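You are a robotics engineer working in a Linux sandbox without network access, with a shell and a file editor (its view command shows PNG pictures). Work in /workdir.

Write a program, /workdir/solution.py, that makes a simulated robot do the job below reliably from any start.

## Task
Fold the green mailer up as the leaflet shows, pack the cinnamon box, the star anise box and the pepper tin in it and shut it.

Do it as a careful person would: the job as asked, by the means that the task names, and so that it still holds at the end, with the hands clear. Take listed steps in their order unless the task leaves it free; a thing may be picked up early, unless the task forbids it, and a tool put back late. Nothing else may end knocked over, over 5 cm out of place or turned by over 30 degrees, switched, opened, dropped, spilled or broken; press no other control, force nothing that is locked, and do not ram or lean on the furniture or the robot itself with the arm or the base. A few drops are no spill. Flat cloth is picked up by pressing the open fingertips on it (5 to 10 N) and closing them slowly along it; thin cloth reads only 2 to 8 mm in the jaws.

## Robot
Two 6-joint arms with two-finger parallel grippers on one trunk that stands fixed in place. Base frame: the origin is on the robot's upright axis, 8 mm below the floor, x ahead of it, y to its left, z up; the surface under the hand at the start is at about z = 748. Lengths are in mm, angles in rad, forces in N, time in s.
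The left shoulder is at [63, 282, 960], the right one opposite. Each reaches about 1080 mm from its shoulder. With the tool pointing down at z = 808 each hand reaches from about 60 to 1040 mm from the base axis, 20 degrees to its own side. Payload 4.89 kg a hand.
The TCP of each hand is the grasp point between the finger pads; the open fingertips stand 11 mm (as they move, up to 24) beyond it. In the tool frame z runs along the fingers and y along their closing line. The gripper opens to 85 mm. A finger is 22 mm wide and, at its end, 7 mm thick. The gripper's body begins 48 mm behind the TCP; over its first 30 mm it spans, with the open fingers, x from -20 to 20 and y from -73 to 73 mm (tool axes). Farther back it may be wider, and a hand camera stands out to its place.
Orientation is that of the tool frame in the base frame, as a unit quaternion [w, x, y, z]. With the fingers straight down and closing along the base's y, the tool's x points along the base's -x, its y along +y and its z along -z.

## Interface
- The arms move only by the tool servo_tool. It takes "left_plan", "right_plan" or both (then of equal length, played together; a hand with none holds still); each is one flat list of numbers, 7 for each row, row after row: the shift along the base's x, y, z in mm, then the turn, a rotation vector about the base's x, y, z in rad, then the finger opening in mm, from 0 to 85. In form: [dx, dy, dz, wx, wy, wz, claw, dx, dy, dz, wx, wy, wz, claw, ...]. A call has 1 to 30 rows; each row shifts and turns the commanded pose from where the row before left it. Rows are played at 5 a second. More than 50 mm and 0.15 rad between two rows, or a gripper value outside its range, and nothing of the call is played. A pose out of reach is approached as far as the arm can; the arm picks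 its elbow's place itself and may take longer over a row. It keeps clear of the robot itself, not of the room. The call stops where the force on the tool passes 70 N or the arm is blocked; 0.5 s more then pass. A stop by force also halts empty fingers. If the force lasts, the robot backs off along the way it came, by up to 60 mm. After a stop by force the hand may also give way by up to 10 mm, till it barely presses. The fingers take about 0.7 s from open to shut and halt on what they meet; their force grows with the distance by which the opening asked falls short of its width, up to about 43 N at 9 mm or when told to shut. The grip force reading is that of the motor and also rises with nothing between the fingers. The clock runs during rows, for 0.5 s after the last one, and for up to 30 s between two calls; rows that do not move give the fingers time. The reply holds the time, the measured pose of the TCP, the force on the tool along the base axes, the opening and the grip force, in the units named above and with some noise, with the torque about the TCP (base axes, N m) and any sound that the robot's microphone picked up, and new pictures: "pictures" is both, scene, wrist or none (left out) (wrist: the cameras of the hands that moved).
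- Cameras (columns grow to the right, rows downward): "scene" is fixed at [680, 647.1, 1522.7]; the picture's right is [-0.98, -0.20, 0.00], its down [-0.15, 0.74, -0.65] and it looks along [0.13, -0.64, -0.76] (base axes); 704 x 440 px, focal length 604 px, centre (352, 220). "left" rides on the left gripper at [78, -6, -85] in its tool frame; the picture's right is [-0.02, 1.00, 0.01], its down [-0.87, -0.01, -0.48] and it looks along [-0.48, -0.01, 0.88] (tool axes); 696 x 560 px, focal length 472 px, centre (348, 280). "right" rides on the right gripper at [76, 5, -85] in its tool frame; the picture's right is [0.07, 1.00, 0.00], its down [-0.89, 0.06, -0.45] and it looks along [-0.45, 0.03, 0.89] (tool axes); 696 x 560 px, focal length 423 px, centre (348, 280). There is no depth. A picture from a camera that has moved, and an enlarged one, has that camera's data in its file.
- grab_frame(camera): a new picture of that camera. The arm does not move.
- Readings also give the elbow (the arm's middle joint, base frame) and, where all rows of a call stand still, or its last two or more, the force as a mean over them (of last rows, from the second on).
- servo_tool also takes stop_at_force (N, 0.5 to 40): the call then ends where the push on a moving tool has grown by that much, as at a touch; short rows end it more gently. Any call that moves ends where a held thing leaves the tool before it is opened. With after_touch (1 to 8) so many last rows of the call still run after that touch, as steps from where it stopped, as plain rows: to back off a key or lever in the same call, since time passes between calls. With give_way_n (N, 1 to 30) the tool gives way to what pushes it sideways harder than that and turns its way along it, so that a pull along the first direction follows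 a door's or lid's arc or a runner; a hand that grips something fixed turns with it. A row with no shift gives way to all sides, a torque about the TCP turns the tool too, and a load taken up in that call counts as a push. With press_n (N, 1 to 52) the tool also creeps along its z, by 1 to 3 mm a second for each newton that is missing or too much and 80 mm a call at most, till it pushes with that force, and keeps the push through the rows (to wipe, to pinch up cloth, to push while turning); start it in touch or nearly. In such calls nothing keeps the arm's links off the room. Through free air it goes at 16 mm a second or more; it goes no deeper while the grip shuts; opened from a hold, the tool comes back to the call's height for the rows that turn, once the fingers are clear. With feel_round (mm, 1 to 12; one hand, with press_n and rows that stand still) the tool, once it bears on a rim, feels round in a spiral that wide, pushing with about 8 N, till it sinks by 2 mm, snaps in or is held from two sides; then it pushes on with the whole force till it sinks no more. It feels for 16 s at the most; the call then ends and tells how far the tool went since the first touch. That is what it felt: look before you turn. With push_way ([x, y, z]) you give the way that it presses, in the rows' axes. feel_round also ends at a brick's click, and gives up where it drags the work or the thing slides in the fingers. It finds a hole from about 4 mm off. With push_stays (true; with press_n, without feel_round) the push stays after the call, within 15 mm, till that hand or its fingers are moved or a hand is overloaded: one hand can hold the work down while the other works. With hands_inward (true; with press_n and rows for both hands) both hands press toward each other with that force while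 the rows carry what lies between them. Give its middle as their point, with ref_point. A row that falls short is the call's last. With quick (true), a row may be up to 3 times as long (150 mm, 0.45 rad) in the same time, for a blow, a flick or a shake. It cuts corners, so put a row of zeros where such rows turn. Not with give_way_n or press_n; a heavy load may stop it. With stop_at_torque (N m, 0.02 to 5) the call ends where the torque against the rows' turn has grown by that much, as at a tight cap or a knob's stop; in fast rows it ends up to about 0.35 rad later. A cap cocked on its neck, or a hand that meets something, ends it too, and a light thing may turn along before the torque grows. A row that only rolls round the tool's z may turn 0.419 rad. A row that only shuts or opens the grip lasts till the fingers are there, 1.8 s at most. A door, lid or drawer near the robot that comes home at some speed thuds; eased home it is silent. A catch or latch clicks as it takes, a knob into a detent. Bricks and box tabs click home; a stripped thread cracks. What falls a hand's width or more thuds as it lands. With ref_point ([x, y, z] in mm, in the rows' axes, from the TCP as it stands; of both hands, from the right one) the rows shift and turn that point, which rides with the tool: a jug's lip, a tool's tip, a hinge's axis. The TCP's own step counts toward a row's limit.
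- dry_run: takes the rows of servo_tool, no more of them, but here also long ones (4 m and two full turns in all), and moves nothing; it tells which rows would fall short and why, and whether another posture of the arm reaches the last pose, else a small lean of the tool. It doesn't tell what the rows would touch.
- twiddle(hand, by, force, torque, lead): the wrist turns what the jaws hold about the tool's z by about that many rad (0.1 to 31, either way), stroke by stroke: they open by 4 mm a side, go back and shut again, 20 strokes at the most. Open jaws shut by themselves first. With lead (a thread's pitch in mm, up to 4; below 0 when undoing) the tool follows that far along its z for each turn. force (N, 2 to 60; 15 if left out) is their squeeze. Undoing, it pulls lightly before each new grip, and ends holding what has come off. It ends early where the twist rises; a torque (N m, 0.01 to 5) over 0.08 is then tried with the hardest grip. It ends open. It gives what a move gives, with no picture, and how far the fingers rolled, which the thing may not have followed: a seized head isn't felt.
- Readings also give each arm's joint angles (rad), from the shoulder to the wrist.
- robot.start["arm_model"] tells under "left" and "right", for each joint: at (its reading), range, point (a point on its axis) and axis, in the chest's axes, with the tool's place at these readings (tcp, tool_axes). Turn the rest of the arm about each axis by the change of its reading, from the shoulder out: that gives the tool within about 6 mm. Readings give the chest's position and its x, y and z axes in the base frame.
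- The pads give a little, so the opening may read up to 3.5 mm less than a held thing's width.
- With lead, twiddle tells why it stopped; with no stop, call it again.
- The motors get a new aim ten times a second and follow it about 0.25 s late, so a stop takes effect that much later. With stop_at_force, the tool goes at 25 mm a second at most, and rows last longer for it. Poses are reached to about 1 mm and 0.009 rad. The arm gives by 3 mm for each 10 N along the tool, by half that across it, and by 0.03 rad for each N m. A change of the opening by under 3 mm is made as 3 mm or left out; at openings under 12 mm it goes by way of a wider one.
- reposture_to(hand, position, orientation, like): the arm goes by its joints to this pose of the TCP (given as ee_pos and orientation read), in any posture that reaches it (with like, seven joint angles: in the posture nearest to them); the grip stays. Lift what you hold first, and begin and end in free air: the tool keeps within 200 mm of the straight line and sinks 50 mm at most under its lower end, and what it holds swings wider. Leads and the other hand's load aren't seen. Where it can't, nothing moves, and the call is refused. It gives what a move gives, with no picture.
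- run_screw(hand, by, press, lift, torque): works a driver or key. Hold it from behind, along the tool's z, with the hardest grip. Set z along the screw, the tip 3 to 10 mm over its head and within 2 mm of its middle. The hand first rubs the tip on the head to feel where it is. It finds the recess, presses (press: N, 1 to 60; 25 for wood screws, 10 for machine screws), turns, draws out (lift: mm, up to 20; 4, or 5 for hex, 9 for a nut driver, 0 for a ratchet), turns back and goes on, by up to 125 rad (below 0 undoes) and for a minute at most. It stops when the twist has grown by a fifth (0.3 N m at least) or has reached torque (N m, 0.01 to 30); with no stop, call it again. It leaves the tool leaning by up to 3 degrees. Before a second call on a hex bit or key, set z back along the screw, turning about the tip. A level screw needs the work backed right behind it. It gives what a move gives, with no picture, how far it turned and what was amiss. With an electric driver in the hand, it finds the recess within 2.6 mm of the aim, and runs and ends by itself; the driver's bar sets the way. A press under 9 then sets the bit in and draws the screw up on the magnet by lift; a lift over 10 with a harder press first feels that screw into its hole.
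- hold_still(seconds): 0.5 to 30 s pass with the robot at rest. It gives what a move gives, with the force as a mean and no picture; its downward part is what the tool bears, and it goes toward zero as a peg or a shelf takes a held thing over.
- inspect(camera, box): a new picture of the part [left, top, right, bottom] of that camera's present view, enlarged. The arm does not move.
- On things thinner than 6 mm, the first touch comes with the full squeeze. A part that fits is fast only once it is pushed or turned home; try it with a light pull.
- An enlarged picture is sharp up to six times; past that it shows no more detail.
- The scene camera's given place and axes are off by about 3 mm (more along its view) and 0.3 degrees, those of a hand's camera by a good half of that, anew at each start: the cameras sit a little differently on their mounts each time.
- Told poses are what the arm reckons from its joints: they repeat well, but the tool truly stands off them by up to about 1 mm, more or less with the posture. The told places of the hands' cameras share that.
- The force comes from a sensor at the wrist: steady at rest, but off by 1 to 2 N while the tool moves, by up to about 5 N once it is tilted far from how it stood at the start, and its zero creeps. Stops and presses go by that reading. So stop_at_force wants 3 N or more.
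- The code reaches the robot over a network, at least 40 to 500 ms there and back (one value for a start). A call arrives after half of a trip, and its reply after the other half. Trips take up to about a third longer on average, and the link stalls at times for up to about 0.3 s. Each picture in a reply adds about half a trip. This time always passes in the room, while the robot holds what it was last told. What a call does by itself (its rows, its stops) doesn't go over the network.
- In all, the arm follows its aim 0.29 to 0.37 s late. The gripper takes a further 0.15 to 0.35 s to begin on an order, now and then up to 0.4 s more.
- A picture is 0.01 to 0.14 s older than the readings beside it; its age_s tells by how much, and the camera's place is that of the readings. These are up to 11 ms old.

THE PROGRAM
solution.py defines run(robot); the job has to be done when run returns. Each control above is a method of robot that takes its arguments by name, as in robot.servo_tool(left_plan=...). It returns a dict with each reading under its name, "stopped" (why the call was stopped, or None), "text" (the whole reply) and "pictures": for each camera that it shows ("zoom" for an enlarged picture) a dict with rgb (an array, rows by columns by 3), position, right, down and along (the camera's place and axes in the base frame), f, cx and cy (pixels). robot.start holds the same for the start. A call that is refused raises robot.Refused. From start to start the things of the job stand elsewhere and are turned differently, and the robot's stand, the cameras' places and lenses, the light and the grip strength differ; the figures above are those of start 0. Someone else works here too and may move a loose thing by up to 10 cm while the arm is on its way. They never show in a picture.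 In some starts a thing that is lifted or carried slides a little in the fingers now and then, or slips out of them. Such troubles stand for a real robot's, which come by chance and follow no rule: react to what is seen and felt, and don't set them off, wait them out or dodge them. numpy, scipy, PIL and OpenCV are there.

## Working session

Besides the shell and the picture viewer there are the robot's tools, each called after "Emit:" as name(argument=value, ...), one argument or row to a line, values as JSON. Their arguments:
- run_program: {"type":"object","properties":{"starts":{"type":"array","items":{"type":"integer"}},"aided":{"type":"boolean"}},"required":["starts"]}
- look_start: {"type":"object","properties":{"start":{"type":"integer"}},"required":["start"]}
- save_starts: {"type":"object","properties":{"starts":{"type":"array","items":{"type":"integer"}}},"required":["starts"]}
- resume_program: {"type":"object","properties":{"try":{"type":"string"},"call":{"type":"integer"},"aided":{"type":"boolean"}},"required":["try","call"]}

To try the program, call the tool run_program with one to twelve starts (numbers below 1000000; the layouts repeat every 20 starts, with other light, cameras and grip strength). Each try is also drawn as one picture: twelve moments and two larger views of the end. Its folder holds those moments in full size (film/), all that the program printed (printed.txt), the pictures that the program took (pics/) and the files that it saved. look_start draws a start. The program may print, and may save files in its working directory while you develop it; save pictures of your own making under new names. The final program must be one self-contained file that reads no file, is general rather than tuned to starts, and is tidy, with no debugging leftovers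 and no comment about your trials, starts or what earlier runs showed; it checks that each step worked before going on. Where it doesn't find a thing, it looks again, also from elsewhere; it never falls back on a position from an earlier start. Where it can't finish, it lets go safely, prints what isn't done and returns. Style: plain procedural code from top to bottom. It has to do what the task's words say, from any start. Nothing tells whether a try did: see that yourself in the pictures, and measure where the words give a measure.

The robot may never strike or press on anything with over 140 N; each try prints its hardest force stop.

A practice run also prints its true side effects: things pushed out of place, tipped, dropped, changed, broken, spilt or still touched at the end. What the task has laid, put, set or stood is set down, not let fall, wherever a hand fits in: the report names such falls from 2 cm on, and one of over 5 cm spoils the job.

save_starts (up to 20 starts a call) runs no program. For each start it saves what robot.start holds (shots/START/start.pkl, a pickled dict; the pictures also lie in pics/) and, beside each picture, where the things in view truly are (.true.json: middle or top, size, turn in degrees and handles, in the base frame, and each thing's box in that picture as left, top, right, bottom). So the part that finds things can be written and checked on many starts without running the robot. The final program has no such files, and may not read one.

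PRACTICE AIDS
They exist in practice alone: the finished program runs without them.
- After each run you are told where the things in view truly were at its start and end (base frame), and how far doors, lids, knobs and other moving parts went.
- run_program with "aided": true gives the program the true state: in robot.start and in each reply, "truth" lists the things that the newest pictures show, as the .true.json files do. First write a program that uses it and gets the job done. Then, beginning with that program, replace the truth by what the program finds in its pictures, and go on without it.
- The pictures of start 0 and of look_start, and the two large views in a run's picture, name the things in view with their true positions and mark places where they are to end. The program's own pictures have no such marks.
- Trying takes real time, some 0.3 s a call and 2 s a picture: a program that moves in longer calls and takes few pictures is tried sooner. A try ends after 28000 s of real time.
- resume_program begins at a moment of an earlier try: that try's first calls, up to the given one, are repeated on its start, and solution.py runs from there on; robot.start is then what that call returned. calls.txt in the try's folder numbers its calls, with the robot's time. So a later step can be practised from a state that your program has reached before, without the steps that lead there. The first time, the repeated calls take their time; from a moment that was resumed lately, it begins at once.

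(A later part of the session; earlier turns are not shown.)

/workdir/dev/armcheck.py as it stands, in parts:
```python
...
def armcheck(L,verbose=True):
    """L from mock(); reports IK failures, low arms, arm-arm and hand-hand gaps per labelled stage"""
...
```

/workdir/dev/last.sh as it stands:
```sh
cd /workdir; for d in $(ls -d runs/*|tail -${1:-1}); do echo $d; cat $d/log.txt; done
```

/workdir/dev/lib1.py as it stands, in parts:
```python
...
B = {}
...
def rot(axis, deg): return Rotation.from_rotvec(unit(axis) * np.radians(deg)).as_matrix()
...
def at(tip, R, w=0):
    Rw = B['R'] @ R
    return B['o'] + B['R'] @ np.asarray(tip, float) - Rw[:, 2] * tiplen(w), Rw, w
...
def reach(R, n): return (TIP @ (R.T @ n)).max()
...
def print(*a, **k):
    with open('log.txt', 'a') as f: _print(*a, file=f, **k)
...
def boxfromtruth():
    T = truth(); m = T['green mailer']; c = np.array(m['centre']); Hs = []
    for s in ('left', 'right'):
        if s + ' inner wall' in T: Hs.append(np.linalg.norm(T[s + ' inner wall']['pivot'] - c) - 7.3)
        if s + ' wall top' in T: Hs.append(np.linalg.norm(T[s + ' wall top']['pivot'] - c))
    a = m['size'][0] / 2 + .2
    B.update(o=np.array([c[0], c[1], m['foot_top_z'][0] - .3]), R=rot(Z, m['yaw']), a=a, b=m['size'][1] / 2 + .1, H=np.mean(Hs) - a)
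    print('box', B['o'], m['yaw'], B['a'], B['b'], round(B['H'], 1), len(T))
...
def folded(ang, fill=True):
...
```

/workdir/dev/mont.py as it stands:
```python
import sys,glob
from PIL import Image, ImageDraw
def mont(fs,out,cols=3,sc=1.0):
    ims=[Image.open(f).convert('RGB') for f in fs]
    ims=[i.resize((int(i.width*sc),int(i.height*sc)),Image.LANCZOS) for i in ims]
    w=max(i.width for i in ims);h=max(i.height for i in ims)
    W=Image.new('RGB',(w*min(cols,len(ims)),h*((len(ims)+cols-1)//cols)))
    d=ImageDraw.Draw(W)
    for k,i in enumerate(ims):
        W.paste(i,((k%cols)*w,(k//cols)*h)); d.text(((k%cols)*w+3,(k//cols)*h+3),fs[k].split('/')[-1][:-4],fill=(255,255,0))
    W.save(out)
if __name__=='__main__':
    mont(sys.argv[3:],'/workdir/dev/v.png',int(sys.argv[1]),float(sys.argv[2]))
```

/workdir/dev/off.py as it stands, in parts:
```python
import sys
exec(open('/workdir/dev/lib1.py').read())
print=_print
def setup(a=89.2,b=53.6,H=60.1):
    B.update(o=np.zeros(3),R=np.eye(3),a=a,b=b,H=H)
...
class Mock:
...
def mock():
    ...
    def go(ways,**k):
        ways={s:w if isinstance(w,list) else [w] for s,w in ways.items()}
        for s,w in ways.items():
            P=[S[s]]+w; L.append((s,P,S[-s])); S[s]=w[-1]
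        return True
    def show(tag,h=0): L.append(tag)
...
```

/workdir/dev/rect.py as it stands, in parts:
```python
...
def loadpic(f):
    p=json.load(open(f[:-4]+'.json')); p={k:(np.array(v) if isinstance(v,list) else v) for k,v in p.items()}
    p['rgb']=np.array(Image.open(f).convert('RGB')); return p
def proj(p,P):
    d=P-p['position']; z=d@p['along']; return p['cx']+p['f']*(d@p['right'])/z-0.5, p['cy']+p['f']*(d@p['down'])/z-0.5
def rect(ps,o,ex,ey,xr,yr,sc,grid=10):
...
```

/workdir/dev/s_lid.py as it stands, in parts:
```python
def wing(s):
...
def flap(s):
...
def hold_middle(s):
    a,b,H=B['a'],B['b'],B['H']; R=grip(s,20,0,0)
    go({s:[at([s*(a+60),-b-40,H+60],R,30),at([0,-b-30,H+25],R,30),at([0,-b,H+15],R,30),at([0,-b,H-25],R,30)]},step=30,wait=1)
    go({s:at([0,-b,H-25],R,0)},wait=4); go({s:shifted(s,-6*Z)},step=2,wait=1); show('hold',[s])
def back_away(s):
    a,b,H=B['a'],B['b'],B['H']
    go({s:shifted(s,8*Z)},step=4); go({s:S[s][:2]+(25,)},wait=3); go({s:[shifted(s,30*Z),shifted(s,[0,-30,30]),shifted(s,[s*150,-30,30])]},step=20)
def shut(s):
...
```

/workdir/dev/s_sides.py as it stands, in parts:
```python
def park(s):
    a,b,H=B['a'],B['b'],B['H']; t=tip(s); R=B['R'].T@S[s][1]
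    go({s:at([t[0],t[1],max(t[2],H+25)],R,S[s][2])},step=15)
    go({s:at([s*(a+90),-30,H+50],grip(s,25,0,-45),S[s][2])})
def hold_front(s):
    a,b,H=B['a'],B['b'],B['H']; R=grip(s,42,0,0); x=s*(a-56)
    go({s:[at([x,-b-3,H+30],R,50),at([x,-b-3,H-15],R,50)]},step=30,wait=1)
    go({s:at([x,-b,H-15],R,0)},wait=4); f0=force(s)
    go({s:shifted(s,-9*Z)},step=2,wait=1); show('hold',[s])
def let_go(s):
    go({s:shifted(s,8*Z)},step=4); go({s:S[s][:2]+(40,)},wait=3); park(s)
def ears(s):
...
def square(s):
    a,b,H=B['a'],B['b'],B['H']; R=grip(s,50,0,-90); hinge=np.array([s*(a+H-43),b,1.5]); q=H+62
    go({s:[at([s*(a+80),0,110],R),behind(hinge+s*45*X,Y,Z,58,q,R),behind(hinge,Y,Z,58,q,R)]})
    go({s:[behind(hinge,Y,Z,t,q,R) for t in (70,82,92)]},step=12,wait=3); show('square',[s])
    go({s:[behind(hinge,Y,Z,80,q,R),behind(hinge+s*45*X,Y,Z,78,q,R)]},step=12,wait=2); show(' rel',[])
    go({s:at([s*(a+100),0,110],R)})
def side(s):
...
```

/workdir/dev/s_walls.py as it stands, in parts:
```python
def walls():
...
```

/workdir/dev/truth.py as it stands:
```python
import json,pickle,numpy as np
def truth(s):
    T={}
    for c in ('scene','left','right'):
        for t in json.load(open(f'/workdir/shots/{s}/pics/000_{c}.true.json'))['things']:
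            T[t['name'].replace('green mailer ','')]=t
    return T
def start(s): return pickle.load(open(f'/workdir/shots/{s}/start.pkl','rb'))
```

Emit:
resume_program(
  try="037_start9",
  call=213,
  aided=true,
)

```text
start 9: the program ran to its end; ended at 674 s after 22 calls; force stops 0; side effects: none; picture: runs/040_start9/film.png
truly, at the start (base frame, mm): green mailer middle [584.0, 18.0, 732.0], turned -100.0 degrees; cinnamon box middle [738.0, 213.0, 739.0], turned 139.0 degrees; green mailer inside top [589.0, 18.0, 733.0], turned -100.0 degrees; star anise box middle [603.0, 369.0, 739.0], turned 61.0 degrees; pepper tin middle [618.0, -360.0, 739.0], turned 90.0 degrees; green mailer left inner wall middle [618.0, 202.0, 732.0], turned to -0.0 degrees (shut 90.0, open 0.0); green mailer left wall top middle [612.0, 170.0, 732.0], turned to -0.0 degrees (shut 90.0, open 0.0); green mailer left outer wall middle [606.0, 136.0, 732.0], turned to -0.0 degrees (shut 90.0, open 0.0); green mailer left front ear middle [523.0, 141.0, 732.0], turned to -0.0 degrees (shut 90.0, open 0.0); green mailer left back ear middle [685.0, 111.0, 732.0], turned to 0.0 degrees (shut 90.0, open 0.0); green mailer right inner wall middle [551.0, -165.0, 732.0], turned to -0.0 degrees (shut 90.0, open 0.0); green mailer right wall top middle [557.0, -133.0, 732.0], turned to -0.0 degrees (shut 90.0, open 0.0); green mailer right outer wall middle [563.0, -100.0, 732.0], turned to -0.0 degrees (shut 90.0, open 0.0); green mailer right front ear middle [484.0, -74.0, 732.0], turned to -0.0 degrees (shut 90.0, open 0.0); green mailer right back ear middle [646.0, -104.0, 732.0], turned to 0.0 degrees (shut 90.0, open 0.0); green mailer front wall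 middle [502.0, 33.0, 732.0], turned to 0.0 degrees (shut 90.0, open 0.0)
truly, at the end (base frame, mm): green mailer middle [584.0, 17.0, 732.0], turned -100.0 degrees; green mailer back wall middle [637.0, 7.0, 762.0], turned to 91.2 degrees (shut 90.0, open 0.0); green mailer lid middle [585.0, 16.0, 800.0], turned to 80.4 degrees (shut 90.0, open 0.0); green mailer left lid wing middle [594.0, 90.0, 778.0], turned to 99.8 degrees (shut 90.0, open 0.0); green mailer left wall top middle [599.0, 101.0, 793.0], turned to 80.5 degrees (shut 90.0, open 0.0); green mailer left inner wall middle [598.0, 98.0, 764.0], turned to 98.7 degrees (shut 90.0, open 0.0); green mailer right lid wing middle [569.0, -55.0, 778.0], turned to 101.5 degrees (shut 90.0, open 0.0); green mailer left outer wall middle [600.0, 105.0, 762.0], turned to 89.6 degrees (shut 90.0, open 0.0); green mailer right wall top middle [570.0, -68.0, 793.0], turned to 81.4 degrees (shut 90.0, open 0.0); green mailer right inner wall middle [570.0, -65.0, 764.0], turned to 97.9 degrees (shut 90.0, open 0.0); green mailer right outer wall middle [569.0, -72.0, 762.0], turned to 89.6 degrees (shut 90.0, open 0.0); green mailer tuck flap middle [534.0, 25.0, 781.0], turned to 97.9 degrees (shut 90.0, open 0.0); green mailer front wall middle [531.0, 26.0, 762.0], turned to 89.5 degrees (shut 90.0, open 0.0); green mailer left front ear middle [569.0, 106.0, 761.0], turned to 89.5 degrees (shut 90.0, open 0.0); mailer leaflet middle [955.0, -123.0, 863.0], turned -103.0 degrees
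truly, parts that move: green mailer left inner wall turns from 90 (shut) to 0 (open) degrees: -0 at the start, -0 to 98.7 on the way, 98.7 at the end; green mailer left wall top turns from 90 (shut) to 0 (open) degrees: -0 at the start, -0 to 80.5 on the way, 80.5 at the end; green mailer left outer wall turns from 90 (shut) to 0 (open) degrees: -0 at the start, -0 to 89.6 on the way, 89.6 at the end; green mailer left front ear turns from 90 (shut) to 0 (open) degrees: -0 at the start, -0 to 89.5 on the way, 89.5 at the end; green mailer left back ear turns from 90 (shut) to 0 (open) degrees: 0 at the start, 0 to 89.5 on the way, 89.5 at the end; green mailer right inner wall turns from 90 (shut) to 0 (open) degrees: -0 at the start, -0 to 97.9 on the way, 97.9 at the end; green mailer right wall top turns from 90 (shut) to 0 (open) degrees: -0 at the start, -0 to 81.4 on the way, 81.4 at the end; green mailer right outer wall turns from 90 (shut) to 0 (open) degrees: -0 at the start, -0 to 89.6 on the way, 89.6 at the end
```

```bash
cd /workdir && sh dev/last.sh; ls $(ls -d runs/*|tail -1)/pics
```

```text
runs/040_start9
resumed 16 t=609 L[-154 48 114] F[-2 1 1] R[151 -84 67] F[-0 0 -1] fw=90 lbe=90 lfe=90 liw=99 llw=100 low=90 lwt=80 rfe=90 riw=98 row=90 rwt=81 box 0 0 -100
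down 10 75 t=618 R[1 35 168] F[2 1 1] bw=91 l=13 tf=72 box 0 0 -100
down 22 82 t=620 R[0 14 152] F[1 0 3] l=24 tf=79 box 0 0 -100
down 40 85 t=623 R[1 -10 125] F[-1 -0 2] l=42 tf=82 box 0 0 -100
stop t=626 L[5 67 45] F[-2 1 0] tf=81 box 0 0 -100
tuck 48 98 w48 t=628 R[1 -20 106] F[1 -2 3] l=53 tf=90 box 1 1 -100
tuck 54 112 w43 t=630 R[1 -22 97] F[1 -4 4] l=58 tf=104 box -0 2 -100
tuck 60 114 w42 t=632 R[1 -24 88] F[-0 -3 2] fw=90 l=60 tf=108 box -0 2 -100
tuck 67 109 w42 t=634 R[1 -28 81] F[0 -2 1] l=66 tf=106 box -0 1 -100
   STOPPED stopped in row 3 (right hand): the held thing left the tool; the commanded pose is now the
lid 71 t=638 R[0 -31 85] F[0 -0 -0] fw=90 l=70 tf=104 box -1 -1 -100
lid 78 t=640 R[-0 -33 78] F[0 1 3] l=76 tf=100 box -1 -1 -100
lid 84 t=642 R[0 -34 74] F[1 1 8] l=80 tf=98 box -1 -1 -100
lid 90 t=643 R[0 -32 72] F[2 4 18] l=81 box -1 -1 -100
lid 94 t=645 R[-0 -31 71] F[3 3 26] tf=98 box -1 -1 -100
   STOPPED stopped in row 4 (right hand): the held thing left the tool; the commanded pose is now the
 rel t=654  box -1 -2 -100
end t=671  box -1 -2 -100
287_right.json
287_right.png
287_scene.json
287_scene.png
```

```bash
cd /workdir
python3 -c "
import sys; sys.path.insert(0,'dev')
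from truth import *
for s in range(20):
    T=truth(s); g=lambda n:T[n]['size'] if n in T else [0,0,0]
    m,c,a,t=g('green mailer'),g('cinnamon box'),g('star anise box'),g('pepper tin')
    print(s,m[:2],c,a,t,'slack',m[0]-c[1]-a[1]-t[1],'len slack',m[1]-c[0], 'row',m[1]-c[1]-max(a[1],t[1]))
"
```

```text
0 [188.0, 105.0] [75.0, 30.0, 19.0] [51.0, 39.0, 19.0] [44.0, 44.0, 19.0] slack 75.0 len slack 30.0 row 31.0
1 [187.0, 111.0] [74.0, 30.0, 17.0] [48.0, 37.0, 19.0] [43.0, 43.0, 18.0] slack 77.0 len slack 37.0 row 38.0
2 [180.0, 113.0] [73.0, 29.0, 19.0] [54.0, 41.0, 19.0] [48.0, 48.0, 19.0] slack 62.0 len slack 40.0 row 36.0
3 [170.0, 104.0] [71.0, 29.0, 18.0] [49.0, 37.0, 18.0] [45.0, 45.0, 19.0] slack 59.0 len slack 33.0 row 30.0
4 [177.0, 102.0] [75.0, 30.0, 19.0] [54.0, 42.0, 18.0] [44.0, 44.0, 18.0] slack 61.0 len slack 27.0 row 28.0
5 [181.0, 102.0] [70.0, 28.0, 18.0] [48.0, 37.0, 17.0] [44.0, 44.0, 18.0] slack 72.0 len slack 32.0 row 30.0
6 [160.0, 114.0] [80.0, 32.0, 19.0] [52.0, 40.0, 17.0] [45.0, 45.0, 18.0] slack 43.0 len slack 34.0 row 37.0
7 [161.0, 111.0] [79.0, 32.0, 19.0] [49.0, 38.0, 18.0] [43.0, 43.0, 18.0] slack 48.0 len slack 32.0 row 36.0
8 [169.0, 112.0] [70.0, 28.0, 17.0] [48.0, 37.0, 18.0] [48.0, 48.0, 18.0] slack 56.0 len slack 42.0 row 36.0
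9 [178.0, 107.0] [74.0, 30.0, 17.0] [51.0, 39.0, 17.0] [46.0, 46.0, 18.0] slack 63.0 len slack 33.0 row 31.0
10 [172.0, 99.0] [70.0, 28.0, 19.0] [54.0, 41.0, 17.0] [45.0, 45.0, 19.0] slack 58.0 len slack 29.0 row 26.0
11 [182.0, 109.0] [77.0, 31.0, 17.0] [55.0, 42.0, 18.0] [43.0, 43.0, 17.0] slack 66.0 len slack 32.0 row 35.0
12 [178.0, 107.0] [72.0, 29.0, 17.0] [55.0, 43.0, 18.0] [48.0, 48.0, 19.0] slack 58.0 len slack 35.0 row 30.0
13 [170.0, 100.0] [71.0, 28.0, 18.0] [52.0, 40.0, 17.0] [48.0, 48.0, 17.0] slack 54.0 len slack 29.0 row 24.0
14 [191.0, 108.0] [70.0, 28.0, 19.0] [52.0, 40.0, 17.0] [44.0, 44.0, 17.0] slack 79.0 len slack 38.0 row 36.0
15 [179.0, 103.0] [79.0, 31.0, 19.0] [50.0, 38.0, 18.0] [43.0, 43.0, 18.0] slack 67.0 len slack 24.0 row 29.0
16 [171.0, 114.0] [81.0, 32.0, 18.0] [49.0, 38.0, 19.0] [46.0, 46.0, 17.0] slack 55.0 len slack 33.0 row 36.0
17 [181.0, 111.0] [70.0, 28.0, 18.0] [51.0, 39.0, 17.0] [48.0, 48.0, 19.0] slack 66.0 len slack 41.0 row 35.0
18 [169.0, 102.0] [75.0, 30.0, 19.0] [54.0, 41.0, 19.0] [43.0, 43.0, 17.0] slack 55.0 len slack 27.0 row 29.0
19 [190.0, 111.0] [72.0, 29.0, 17.0] [56.0, 43.0, 17.0] [49.0, 49.0, 17.0] slack 69.0 len slack 39.0 row 33.0
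```

```bash
cd /workdir && cat > dev/layouts.py <<'EOF'
import sys; sys.path.insert(0,'/workdir/dev')
exec(open('/workdir/dev/off.py').read())
from truth import truth as TR; from rect import loadpic,proj
import cv2; from PIL import Image
tiles=[]; sc=.27
for s in map(int,sys.argv[1:]):
    T=TR(s); m=T['green mailer']; z=m['foot_top_z'][0]
    yy,xx=np.meshgrid(np.arange(650,-650,-1/sc),np.arange(1350,50,-1/sc)); P=np.stack([xx,yy,xx*0+z],-1)
    out=np.zeros(xx.shape+(3,),np.uint8)
    for c in ('scene','left','right'):
        p=loadpic(f'/workdir/shots/{s}/pics/000_{c}.png'); u,v=proj(p,P); h,w=p['rgb'].shape[:2]; ok=(u>=0)&(u<w)&(v>=0)&(v<h)
        im=cv2.remap(p['rgb'],u.astype('f4'),v.astype('f4'),cv2.INTER_LINEAR); ok&=(im.max(2)>35)|(c=='scene'); out[ok]=im[ok]
    out=(255*(out/255.)**.7).astype(np.uint8)
    px=lambda Q:np.int32(np.c_[(650-Q[:,1])*sc,(1350-Q[:,0])*sc])
    setup(m['size'][0]/2,m['size'][1]/2,57)
    for n,Q in folded({},False).items(): cv2.polylines(out,[px(Q@rot(Z,m['yaw']).T+m['centre'])],True,(0,255,0) if n!='base' else (255,255,0))
    for n,t in T.items():
        if n.endswith('box') or 'tin' in n or 'leaf' in n:
            Q=np.array([[1,1,0],[1,-1,0],[-1,-1,0],[-1,1,0]])*np.array(t['size'])/2; cv2.polylines(out,[px(Q@rot(Z,t['yaw']).T+t['centre'])],True,(255,0,255))
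    cv2.putText(out,'%d: %d %d %d'%(s,*m['centre'][:2],m['yaw']),(4,340),0,.5,(255,255,0)); cv2.drawMarker(out,tuple(px(np.array([[600,0]]))[0]),(255,0,0),0,8)
    tiles.append(out)
Image.fromarray(np.vstack([np.hstack(tiles[i:i+5]) for i in range(0,len(tiles),5)])).save('/workdir/dev/v.png')
EOF
python3 dev/layouts.py $(seq 0 19)
```

```text
(no output)
```

View /workdir/dev/v.png

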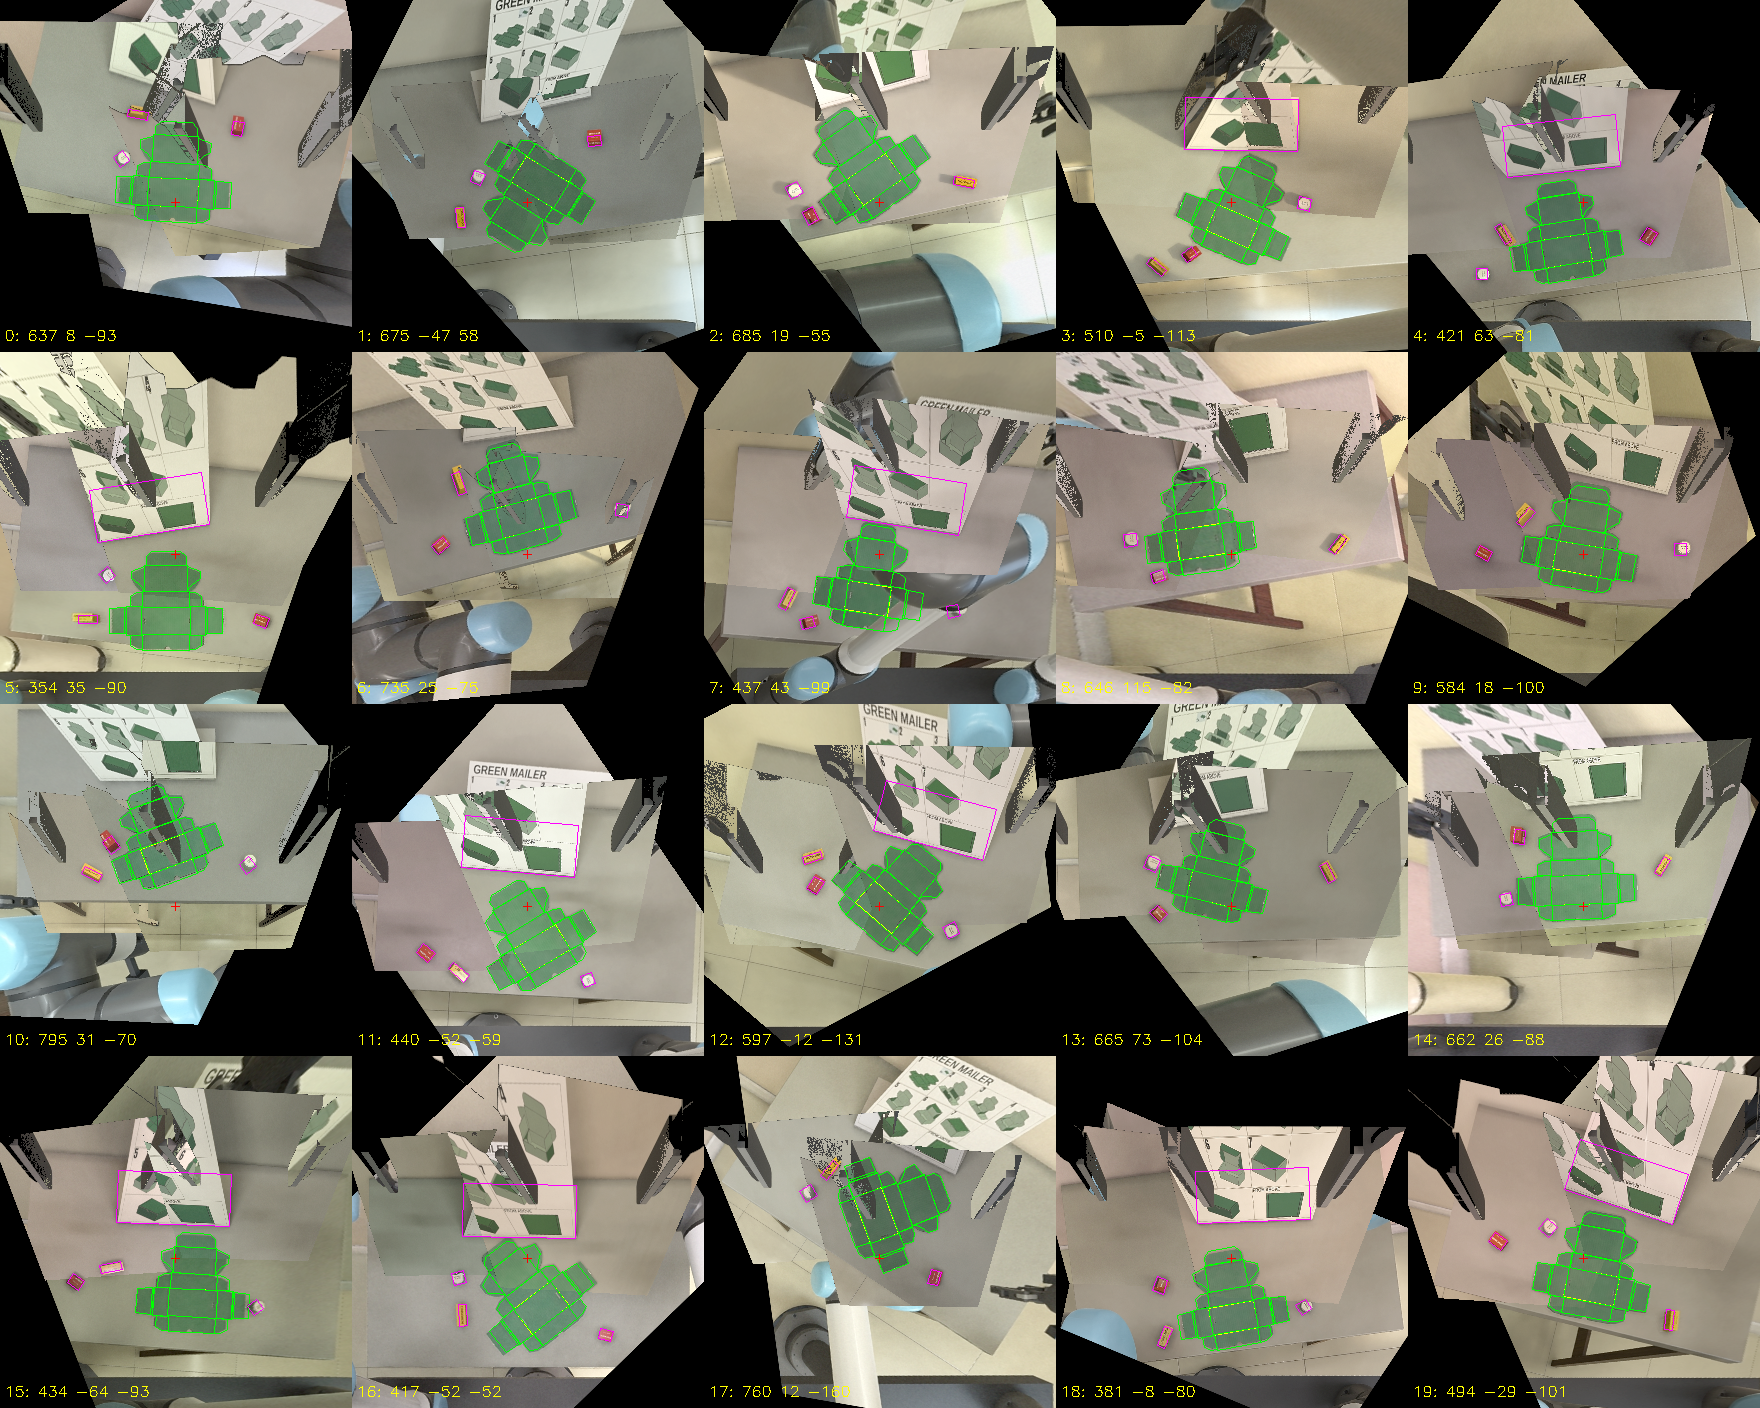

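```bash
cd /workdir && cat > /tmp/t2.py <<'EOF'
exec(open('/workdir/dev/off.py').read()); exec(open('/workdir/dev/armcheck.py').read())
for f in ('s_walls','s_sides','s_lid'): exec(open(f'/workdir/dev/{f}.py').read())
import sys
retrack=lambda:None
def press(s,x,y,R,newton,w=0,z=3): go({s:at([x,y,z+reach(R,-Z)],R,w)}); show('press')
dist_to_hand=lambda *a:(99,''); hand_pts=lambda w:np.zeros((1,3))
_interp=interp; interp=lambda P,n:_interp(P,1)
real=print
for x,y,yaw in eval(sys.argv[1]):
    setup(); B.update(o=np.array([x,y,738.]),R=rot(Z,yaw)); L=mock()
    force=lambda s:np.zeros(3)
    walls(); park(1); park(-1); hold_front(-1); ears(1); park(1); let_go(-1)
    hold_front(1); ears(-1); square(-1); side(-1); let_go(1); hold_front(-1); side(1)
    wing(1); flap(1); back_away(-1); hold_middle(1); wing(-1); back_away(1); shut(1)
    print=lambda *a:None; out=armcheck(L,False); print=real
    f=sorted({n.split()[0] for n,c in out if c['fail']}); m=lambda k:'%s=%.0f(%s)'%(k,*min((c[k],n.strip()) for n,c in out))
    print(x,y,yaw,m('low'),m('arms'),m('q5'),'q6=%.0f'%max(c['q6'] for n,c in out),'FAIL',f)
EOF
(python3 /tmp/t2.py "[(350,0,-90),(420,0,-90),(700,0,-90),(735,0,-90),(770,0,-90),(800,0,-90),(420,60,-70),(420,-60,-70)]" > /tmp/a.txt &
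python3 /tmp/t2.py "[(420,0,-55),(600,0,-70),(600,0,-55),(690,0,-70),(690,0,-55),(650,115,-82),(350,35,-80),(600,0,-30)]" > /tmp/b.txt; wait); cat /tmp/a.txt /tmp/b.txt
```

```text
350 0 -90 low=47(rel) arms=41(prised) q5=25(wing172 0.0) q6=129 FAIL ['front160', 'hold', 'low', 'rel', 'w30', 'w90']
420 0 -90 low=47(rel) arms=41(prised) q5=25(wing172 0.0) q6=123 FAIL []
700 0 -90 low=47(rel) arms=41(prised) q5=25(wing172 0.0) q6=110 FAIL []
735 0 -90 low=47(rel) arms=41(prised) q5=25(wing172 0.0) q6=109 FAIL []
770 0 -90 low=-22(stop) arms=41(prised) q5=25(wing172 0.0) q6=109 FAIL ['down', 'stop']
800 0 -90 low=-157(stop) arms=41(prised) q5=25(wing172 0.0) q6=108 FAIL ['down', 'end', 'lid', 'rel', 'stop', 'tuck']
420 60 -70 low=-45(low) arms=41(prised) q5=25(wing90) q6=132 FAIL ['hold', 'low', 'press', 'rel', 'w30', 'w85', 'w90']
420 -60 -70 low=16(rel) arms=41(prised) q5=21(rel) q6=149 FAIL ['hold', 'low']
420 0 -55 low=-69(w30) arms=41(prised) q5=21(rel) q6=156 FAIL ['ear90', 'hold', 'in', 'low', 'press', 'rel', 'square', 'w30', 'w90', 'wing90']
600 0 -70 low=30(rel) arms=41(prised) q5=26(wing90) q6=138 FAIL []
600 0 -55 low=11(rel) arms=41(prised) q5=21(rel) q6=151 FAIL ['back60']
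690 0 -70 low=5(back60) arms=41(prised) q5=26(wing90) q6=137 FAIL ['back60']
690 0 -55 low=-161(rel) arms=41(prised) q5=21(rel) q6=150 FAIL ['back160', 'back60', 'back90', 'down', 'ear176', 'ear90', 'end', 'flap', 'flap100', 'front160', 'hold', 'in', 'lid', 'lid5', 'low', 'off', 'open', 'parked', 'prised', 'r200', 'r230', 'r250', 'rel', 'shut', 'tuck', 'w30', 'w85', 'w90', 'wing140', 'wing172', 'wing90', 'wipe']
650 115 -82 low=47(rel) arms=41(prised) q5=25(rel) q6=120 FAIL []
350 35 -80 low=-25(w30) arms=41(prised) q5=25(wing140) q6=136 FAIL ['ear90', 'hold', 'low', 'press', 'rel', 'w30', 'w85', 'w90']
600 0 -30 low=-163(hold) arms=24(r230) q5=21(rel) q6=162 FAIL ['back160', 'back60', 'back90', 'down', 'ear176', 'ear90', 'end', 'flap', 'flap100', 'front160', 'hold', 'in', 'lid', 'lid5', 'low', 'off', 'open', 'parked', 'prised', 'r200', 'r230', 'r250', 'rel', 'shut', 'tuck', 'w30', 'w85', 'w90', 'wing140', 'wing172', 'wing90', 'wipe']
```

Emit:
save_starts(
  starts=[20,21,26,30,37,1001,1005],
)

```text
shots/20: start.pkl, pics/000_scene.true.json, pics/000_right.true.json, pics/000_left.true.json
shots/21: start.pkl, pics/000_scene.true.json, pics/000_right.true.json, pics/000_left.true.json
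shots/26: start.pkl, pics/000_scene.true.json, pics/000_right.true.json, pics/000_left.true.json
shots/30: start.pkl, pics/000_scene.true.json, pics/000_right.true.json, pics/000_left.true.json
shots/37: start.pkl, pics/000_scene.true.json, pics/000_right.true.json, pics/000_left.true.json
shots/1001: start.pkl, pics/000_scene.true.json, pics/000_right.true.json, pics/000_left.true.json
shots/1005: start.pkl, pics/000_scene.true.json, pics/000_right.true.json, pics/000_left.true.json
```

```bash
cd /workdir && python3 -c "
import sys; sys.path.insert(0,'dev')
from truth import *
for s in (0,20,1,21,1001,6,26,10,30,17,37,5,1005):
    T=truth(s)
    print(s,*[(T[n]['centre'],T[n]['size'][:2],T[n]['yaw']) for n in ('green mailer','cinnamon box') if n in T])
"
```

```text
0 ([637.0, 8.0, 749.0], [188.0, 105.0], -93.0) ([925.0, 139.0, 757.0], [75.0, 30.0], 80.0)
20 ([637.0, 8.0, 749.0], [188.0, 105.0], -93.0) ([925.0, 139.0, 757.0], [75.0, 30.0], 80.0)
1 ([675.0, -47.0, 737.0], [187.0, 111.0], 58.0) ([544.0, 247.0, 743.0], [74.0, 30.0], -175.0)
21 ([675.0, -47.0, 737.0], [187.0, 111.0], 58.0) ([544.0, 247.0, 743.0], [74.0, 30.0], -175.0)
1001 ([675.0, -47.0, 737.0], [187.0, 111.0], 58.0) ([544.0, 247.0, 743.0], [74.0, 30.0], -175.0)
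6 ([735.0, 25.0, 743.0], [160.0, 114.0], -75.0) ([863.0, 254.0, 751.0], [80.0, 32.0], -160.0)
26 ([735.0, 25.0, 743.0], [160.0, 114.0], -75.0) ([863.0, 254.0, 751.0], [80.0, 32.0], -160.0)
10 ([795.0, 31.0, 732.0], [172.0, 99.0], -70.0) ([718.0, 309.0, 741.0], [70.0, 28.0], 61.0)
30 ([795.0, 31.0, 732.0], [172.0, 99.0], -70.0) ([718.0, 309.0, 741.0], [70.0, 28.0], 61.0)
17 ([760.0, 12.0, 734.0], [181.0, 111.0], -160.0) ([926.0, 184.0, 742.0], [70.0, 28.0], 139.0)
37 ([760.0, 12.0, 734.0], [181.0, 111.0], -160.0) ([926.0, 184.0, 742.0], [70.0, 28.0], 139.0)
5 ([354.0, 35.0, 743.0], [181.0, 102.0], -90.0) ([360.0, 323.0, 751.0], [70.0, 28.0], -90.0)
1005 ([354.0, 35.0, 743.0], [181.0, 102.0], -90.0) ([360.0, 323.0, 751.0], [70.0, 28.0], -90.0)
```

```bash
cd /workdir
cat > /tmp/crops.py <<'EOF'
import sys,json; sys.path.insert(0,'/workdir/dev')
from rect import *
rows={}
for s in range(20):
    for c in ('left','right'):
        p=loadpic(f'/workdir/shots/{s}/pics/000_{c}.png')
        for t in json.load(open(f'/workdir/shots/{s}/pics/000_{c}.true.json'))['things']:
            if t['name'].endswith('box') or 'tin' in t['name']:
                u,v=proj(p,np.array(t['centre']))
                if 60<u<636 and 60<v<500 and np.linalg.norm(p['position']-t['centre'])<560: rows.setdefault(t['name'],{})[s]=cv2.resize(cv2.getRectSubPix(p['rgb'],(110,110),(u,v)),(165,165),interpolation=cv2.INTER_CUBIC)
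L=[]
for n,r in rows.items():
    k=16 if 'tin' in n else 8; v=[cv2.putText(i,str(s),(2,14),0,.5,(255,255,0)) for s,i in r.items()]; L+=(v*2)[:k]
Image.fromarray(np.vstack([np.hstack(L[i:i+8]) for i in range(0,32,8)])).save('/workdir/dev/v.png')
EOF
python3 /tmp/crops.py
```

```text
(no output)
```

View /workdir/dev/v.png

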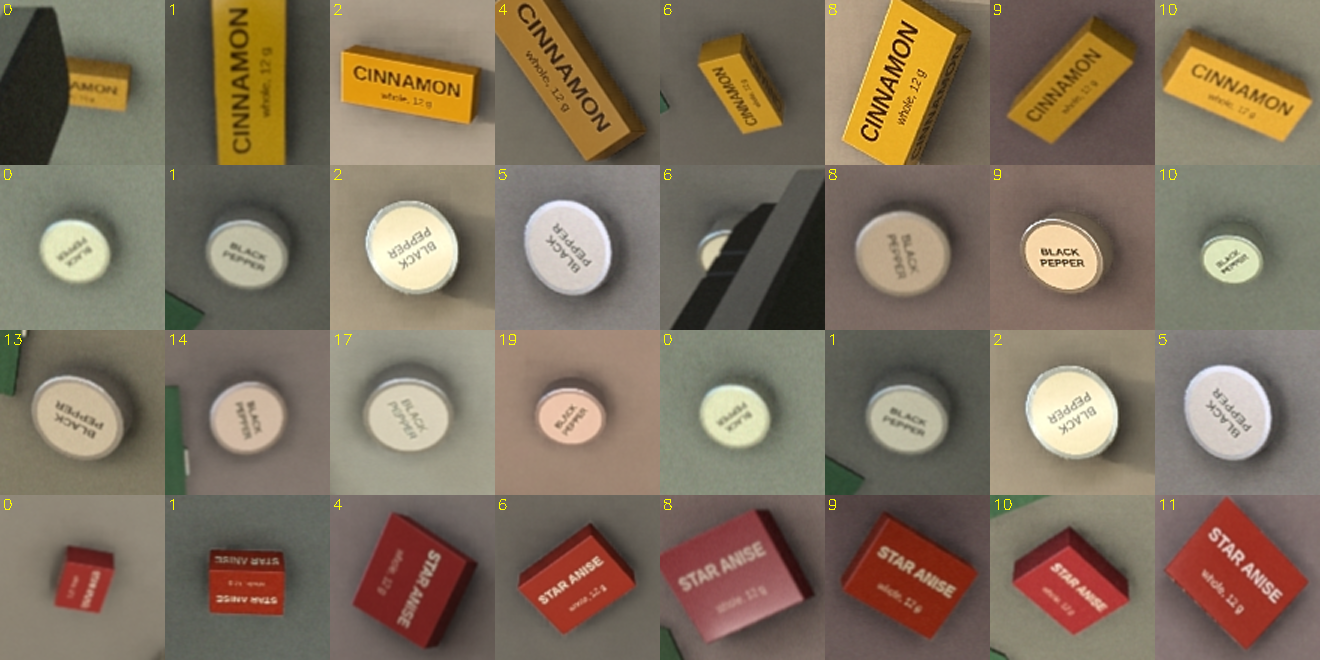

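```bash
cd /workdir && cat > /tmp/stats.py <<'EOF'
import sys,json,os; sys.path.insert(0,'/workdir/dev')
from rect import *
from truth import truth
rows={}
for s in os.listdir('/workdir/shots'):
    T=truth(s)
    for c in ('scene','left','right'):
        p=loadpic(f'/workdir/shots/{s}/pics/000_{c}.png'); I=cv2.GaussianBlur(p['rgb'].astype('f4'),(0,0),.8); L=np.log(I+6)
        F=np.dstack([L[...,1]-L[...,0],L[...,1]-L[...,2],I.max(2)])
        def add(n,P):
            u,v=proj(p,np.array(P,float))
            if 8<u<688 and 8<v<p['rgb'].shape[0]-8:
                w=F[int(v)-4:int(v)+5,int(u)-4:int(u)+5].reshape(-1,3); rows.setdefault(n,[]).append([*np.median(w,0),w[:,0].std()])
        for t in json.load(open(f'/workdir/shots/{s}/pics/000_{c}.true.json'))['things']:
            n=t['name']
            if n.endswith('box') or 'tin' in n: add(n,np.add(t['centre'],[0,0,9])); add('table',np.add(t['centre'],[20,np.sign(t['centre'][1])*70,-9]))
            if 'outer' in n: add('blank',t['centre'])
        if c!='scene':
            for x in (45,650): w=F[535:545,x-5:x+5].reshape(-1,3); rows.setdefault('finger',[]).append([*np.median(w,0),w[:,0].std()])
np.set_printoptions(precision=2,suppress=True,linewidth=200)
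for n,r in rows.items(): print(n,len(r),*np.percentile(r,[0,4,15,50,85,96,100],axis=0).T,sep='\n   ')
EOF
python3 /tmp/stats.py; python3 dev/mont.py 2 1 runs/040_start9/pics/287_right.png shots/16/pics/000_left.png; cat runs/040_start9/pics/287_right.json
```

```text
cinnamon box
   50
   [-0.36 -0.35 -0.3  -0.26 -0.18 -0.12 -0.  ]
   [0.03 0.32 0.69 0.94 1.26 1.61 1.89]
   [ 34.93 131.86 141.15 173.68 215.71 227.1  231.84]
   [0.01 0.02 0.02 0.03 0.05 0.07 0.12]
table
   145
   [-0.25 -0.16 -0.1  -0.04 -0.    0.04  0.05]
   [-0.    0.02  0.06  0.12  0.21  0.26  0.31]
   [ 32.84  96.72 111.99 137.29 169.93 190.37 203.77]
   [0.   0.   0.   0.   0.01 0.02 0.32]
star anise box
   47
   [-1.3  -1.22 -1.11 -0.93 -0.73 -0.53 -0.26]
   [-0.06 -0.02  0.02  0.19  0.58  0.77  0.89]
   [106.84 116.11 127.25 155.38 178.98 191.74 208.3 ]
   [0.01 0.05 0.13 0.19 0.28 0.33 0.36]
pepper tin
   47
   [-0.17 -0.12 -0.1  -0.05 -0.01  0.02  0.05]
   [0.03 0.04 0.09 0.15 0.21 0.25 0.34]
   [ 32.69  78.99 161.83 194.2  218.78 231.51 247.45]
   [0.   0.   0.   0.01 0.01 0.02 0.03]
blank
   81
   [-0.06  0.06  0.3   0.4   0.46  0.51  0.59]
   [0.07 0.18 0.27 0.36 0.46 0.5  0.51]
   [ 25.25  66.92  83.49  96.98 119.7  130.86 149.41]
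   [0.   0.01 0.01 0.01 0.02 0.03 0.18]
finger
   108
   [-0.2  -0.13 -0.1  -0.04  0.01  0.07  0.38]
   [-0.06  0.    0.05  0.1   0.19  0.25  0.6 ]
   [  8.87  17.98  23.63  32.01  46.32 163.49 246.07]
   [0.   0.   0.01 0.02 0.03 0.03 0.19]
{"position": [420.7, 44.6, 1012.3], "right": [0.1358, 0.9904, 0.0269], "down": [0.6878, -0.1138, 0.7169], "along": [0.713, -0.0789, -0.6966], "f": 485.9, "cx": 348.0, "cy": 280.0, "age_s": 0.03}
```

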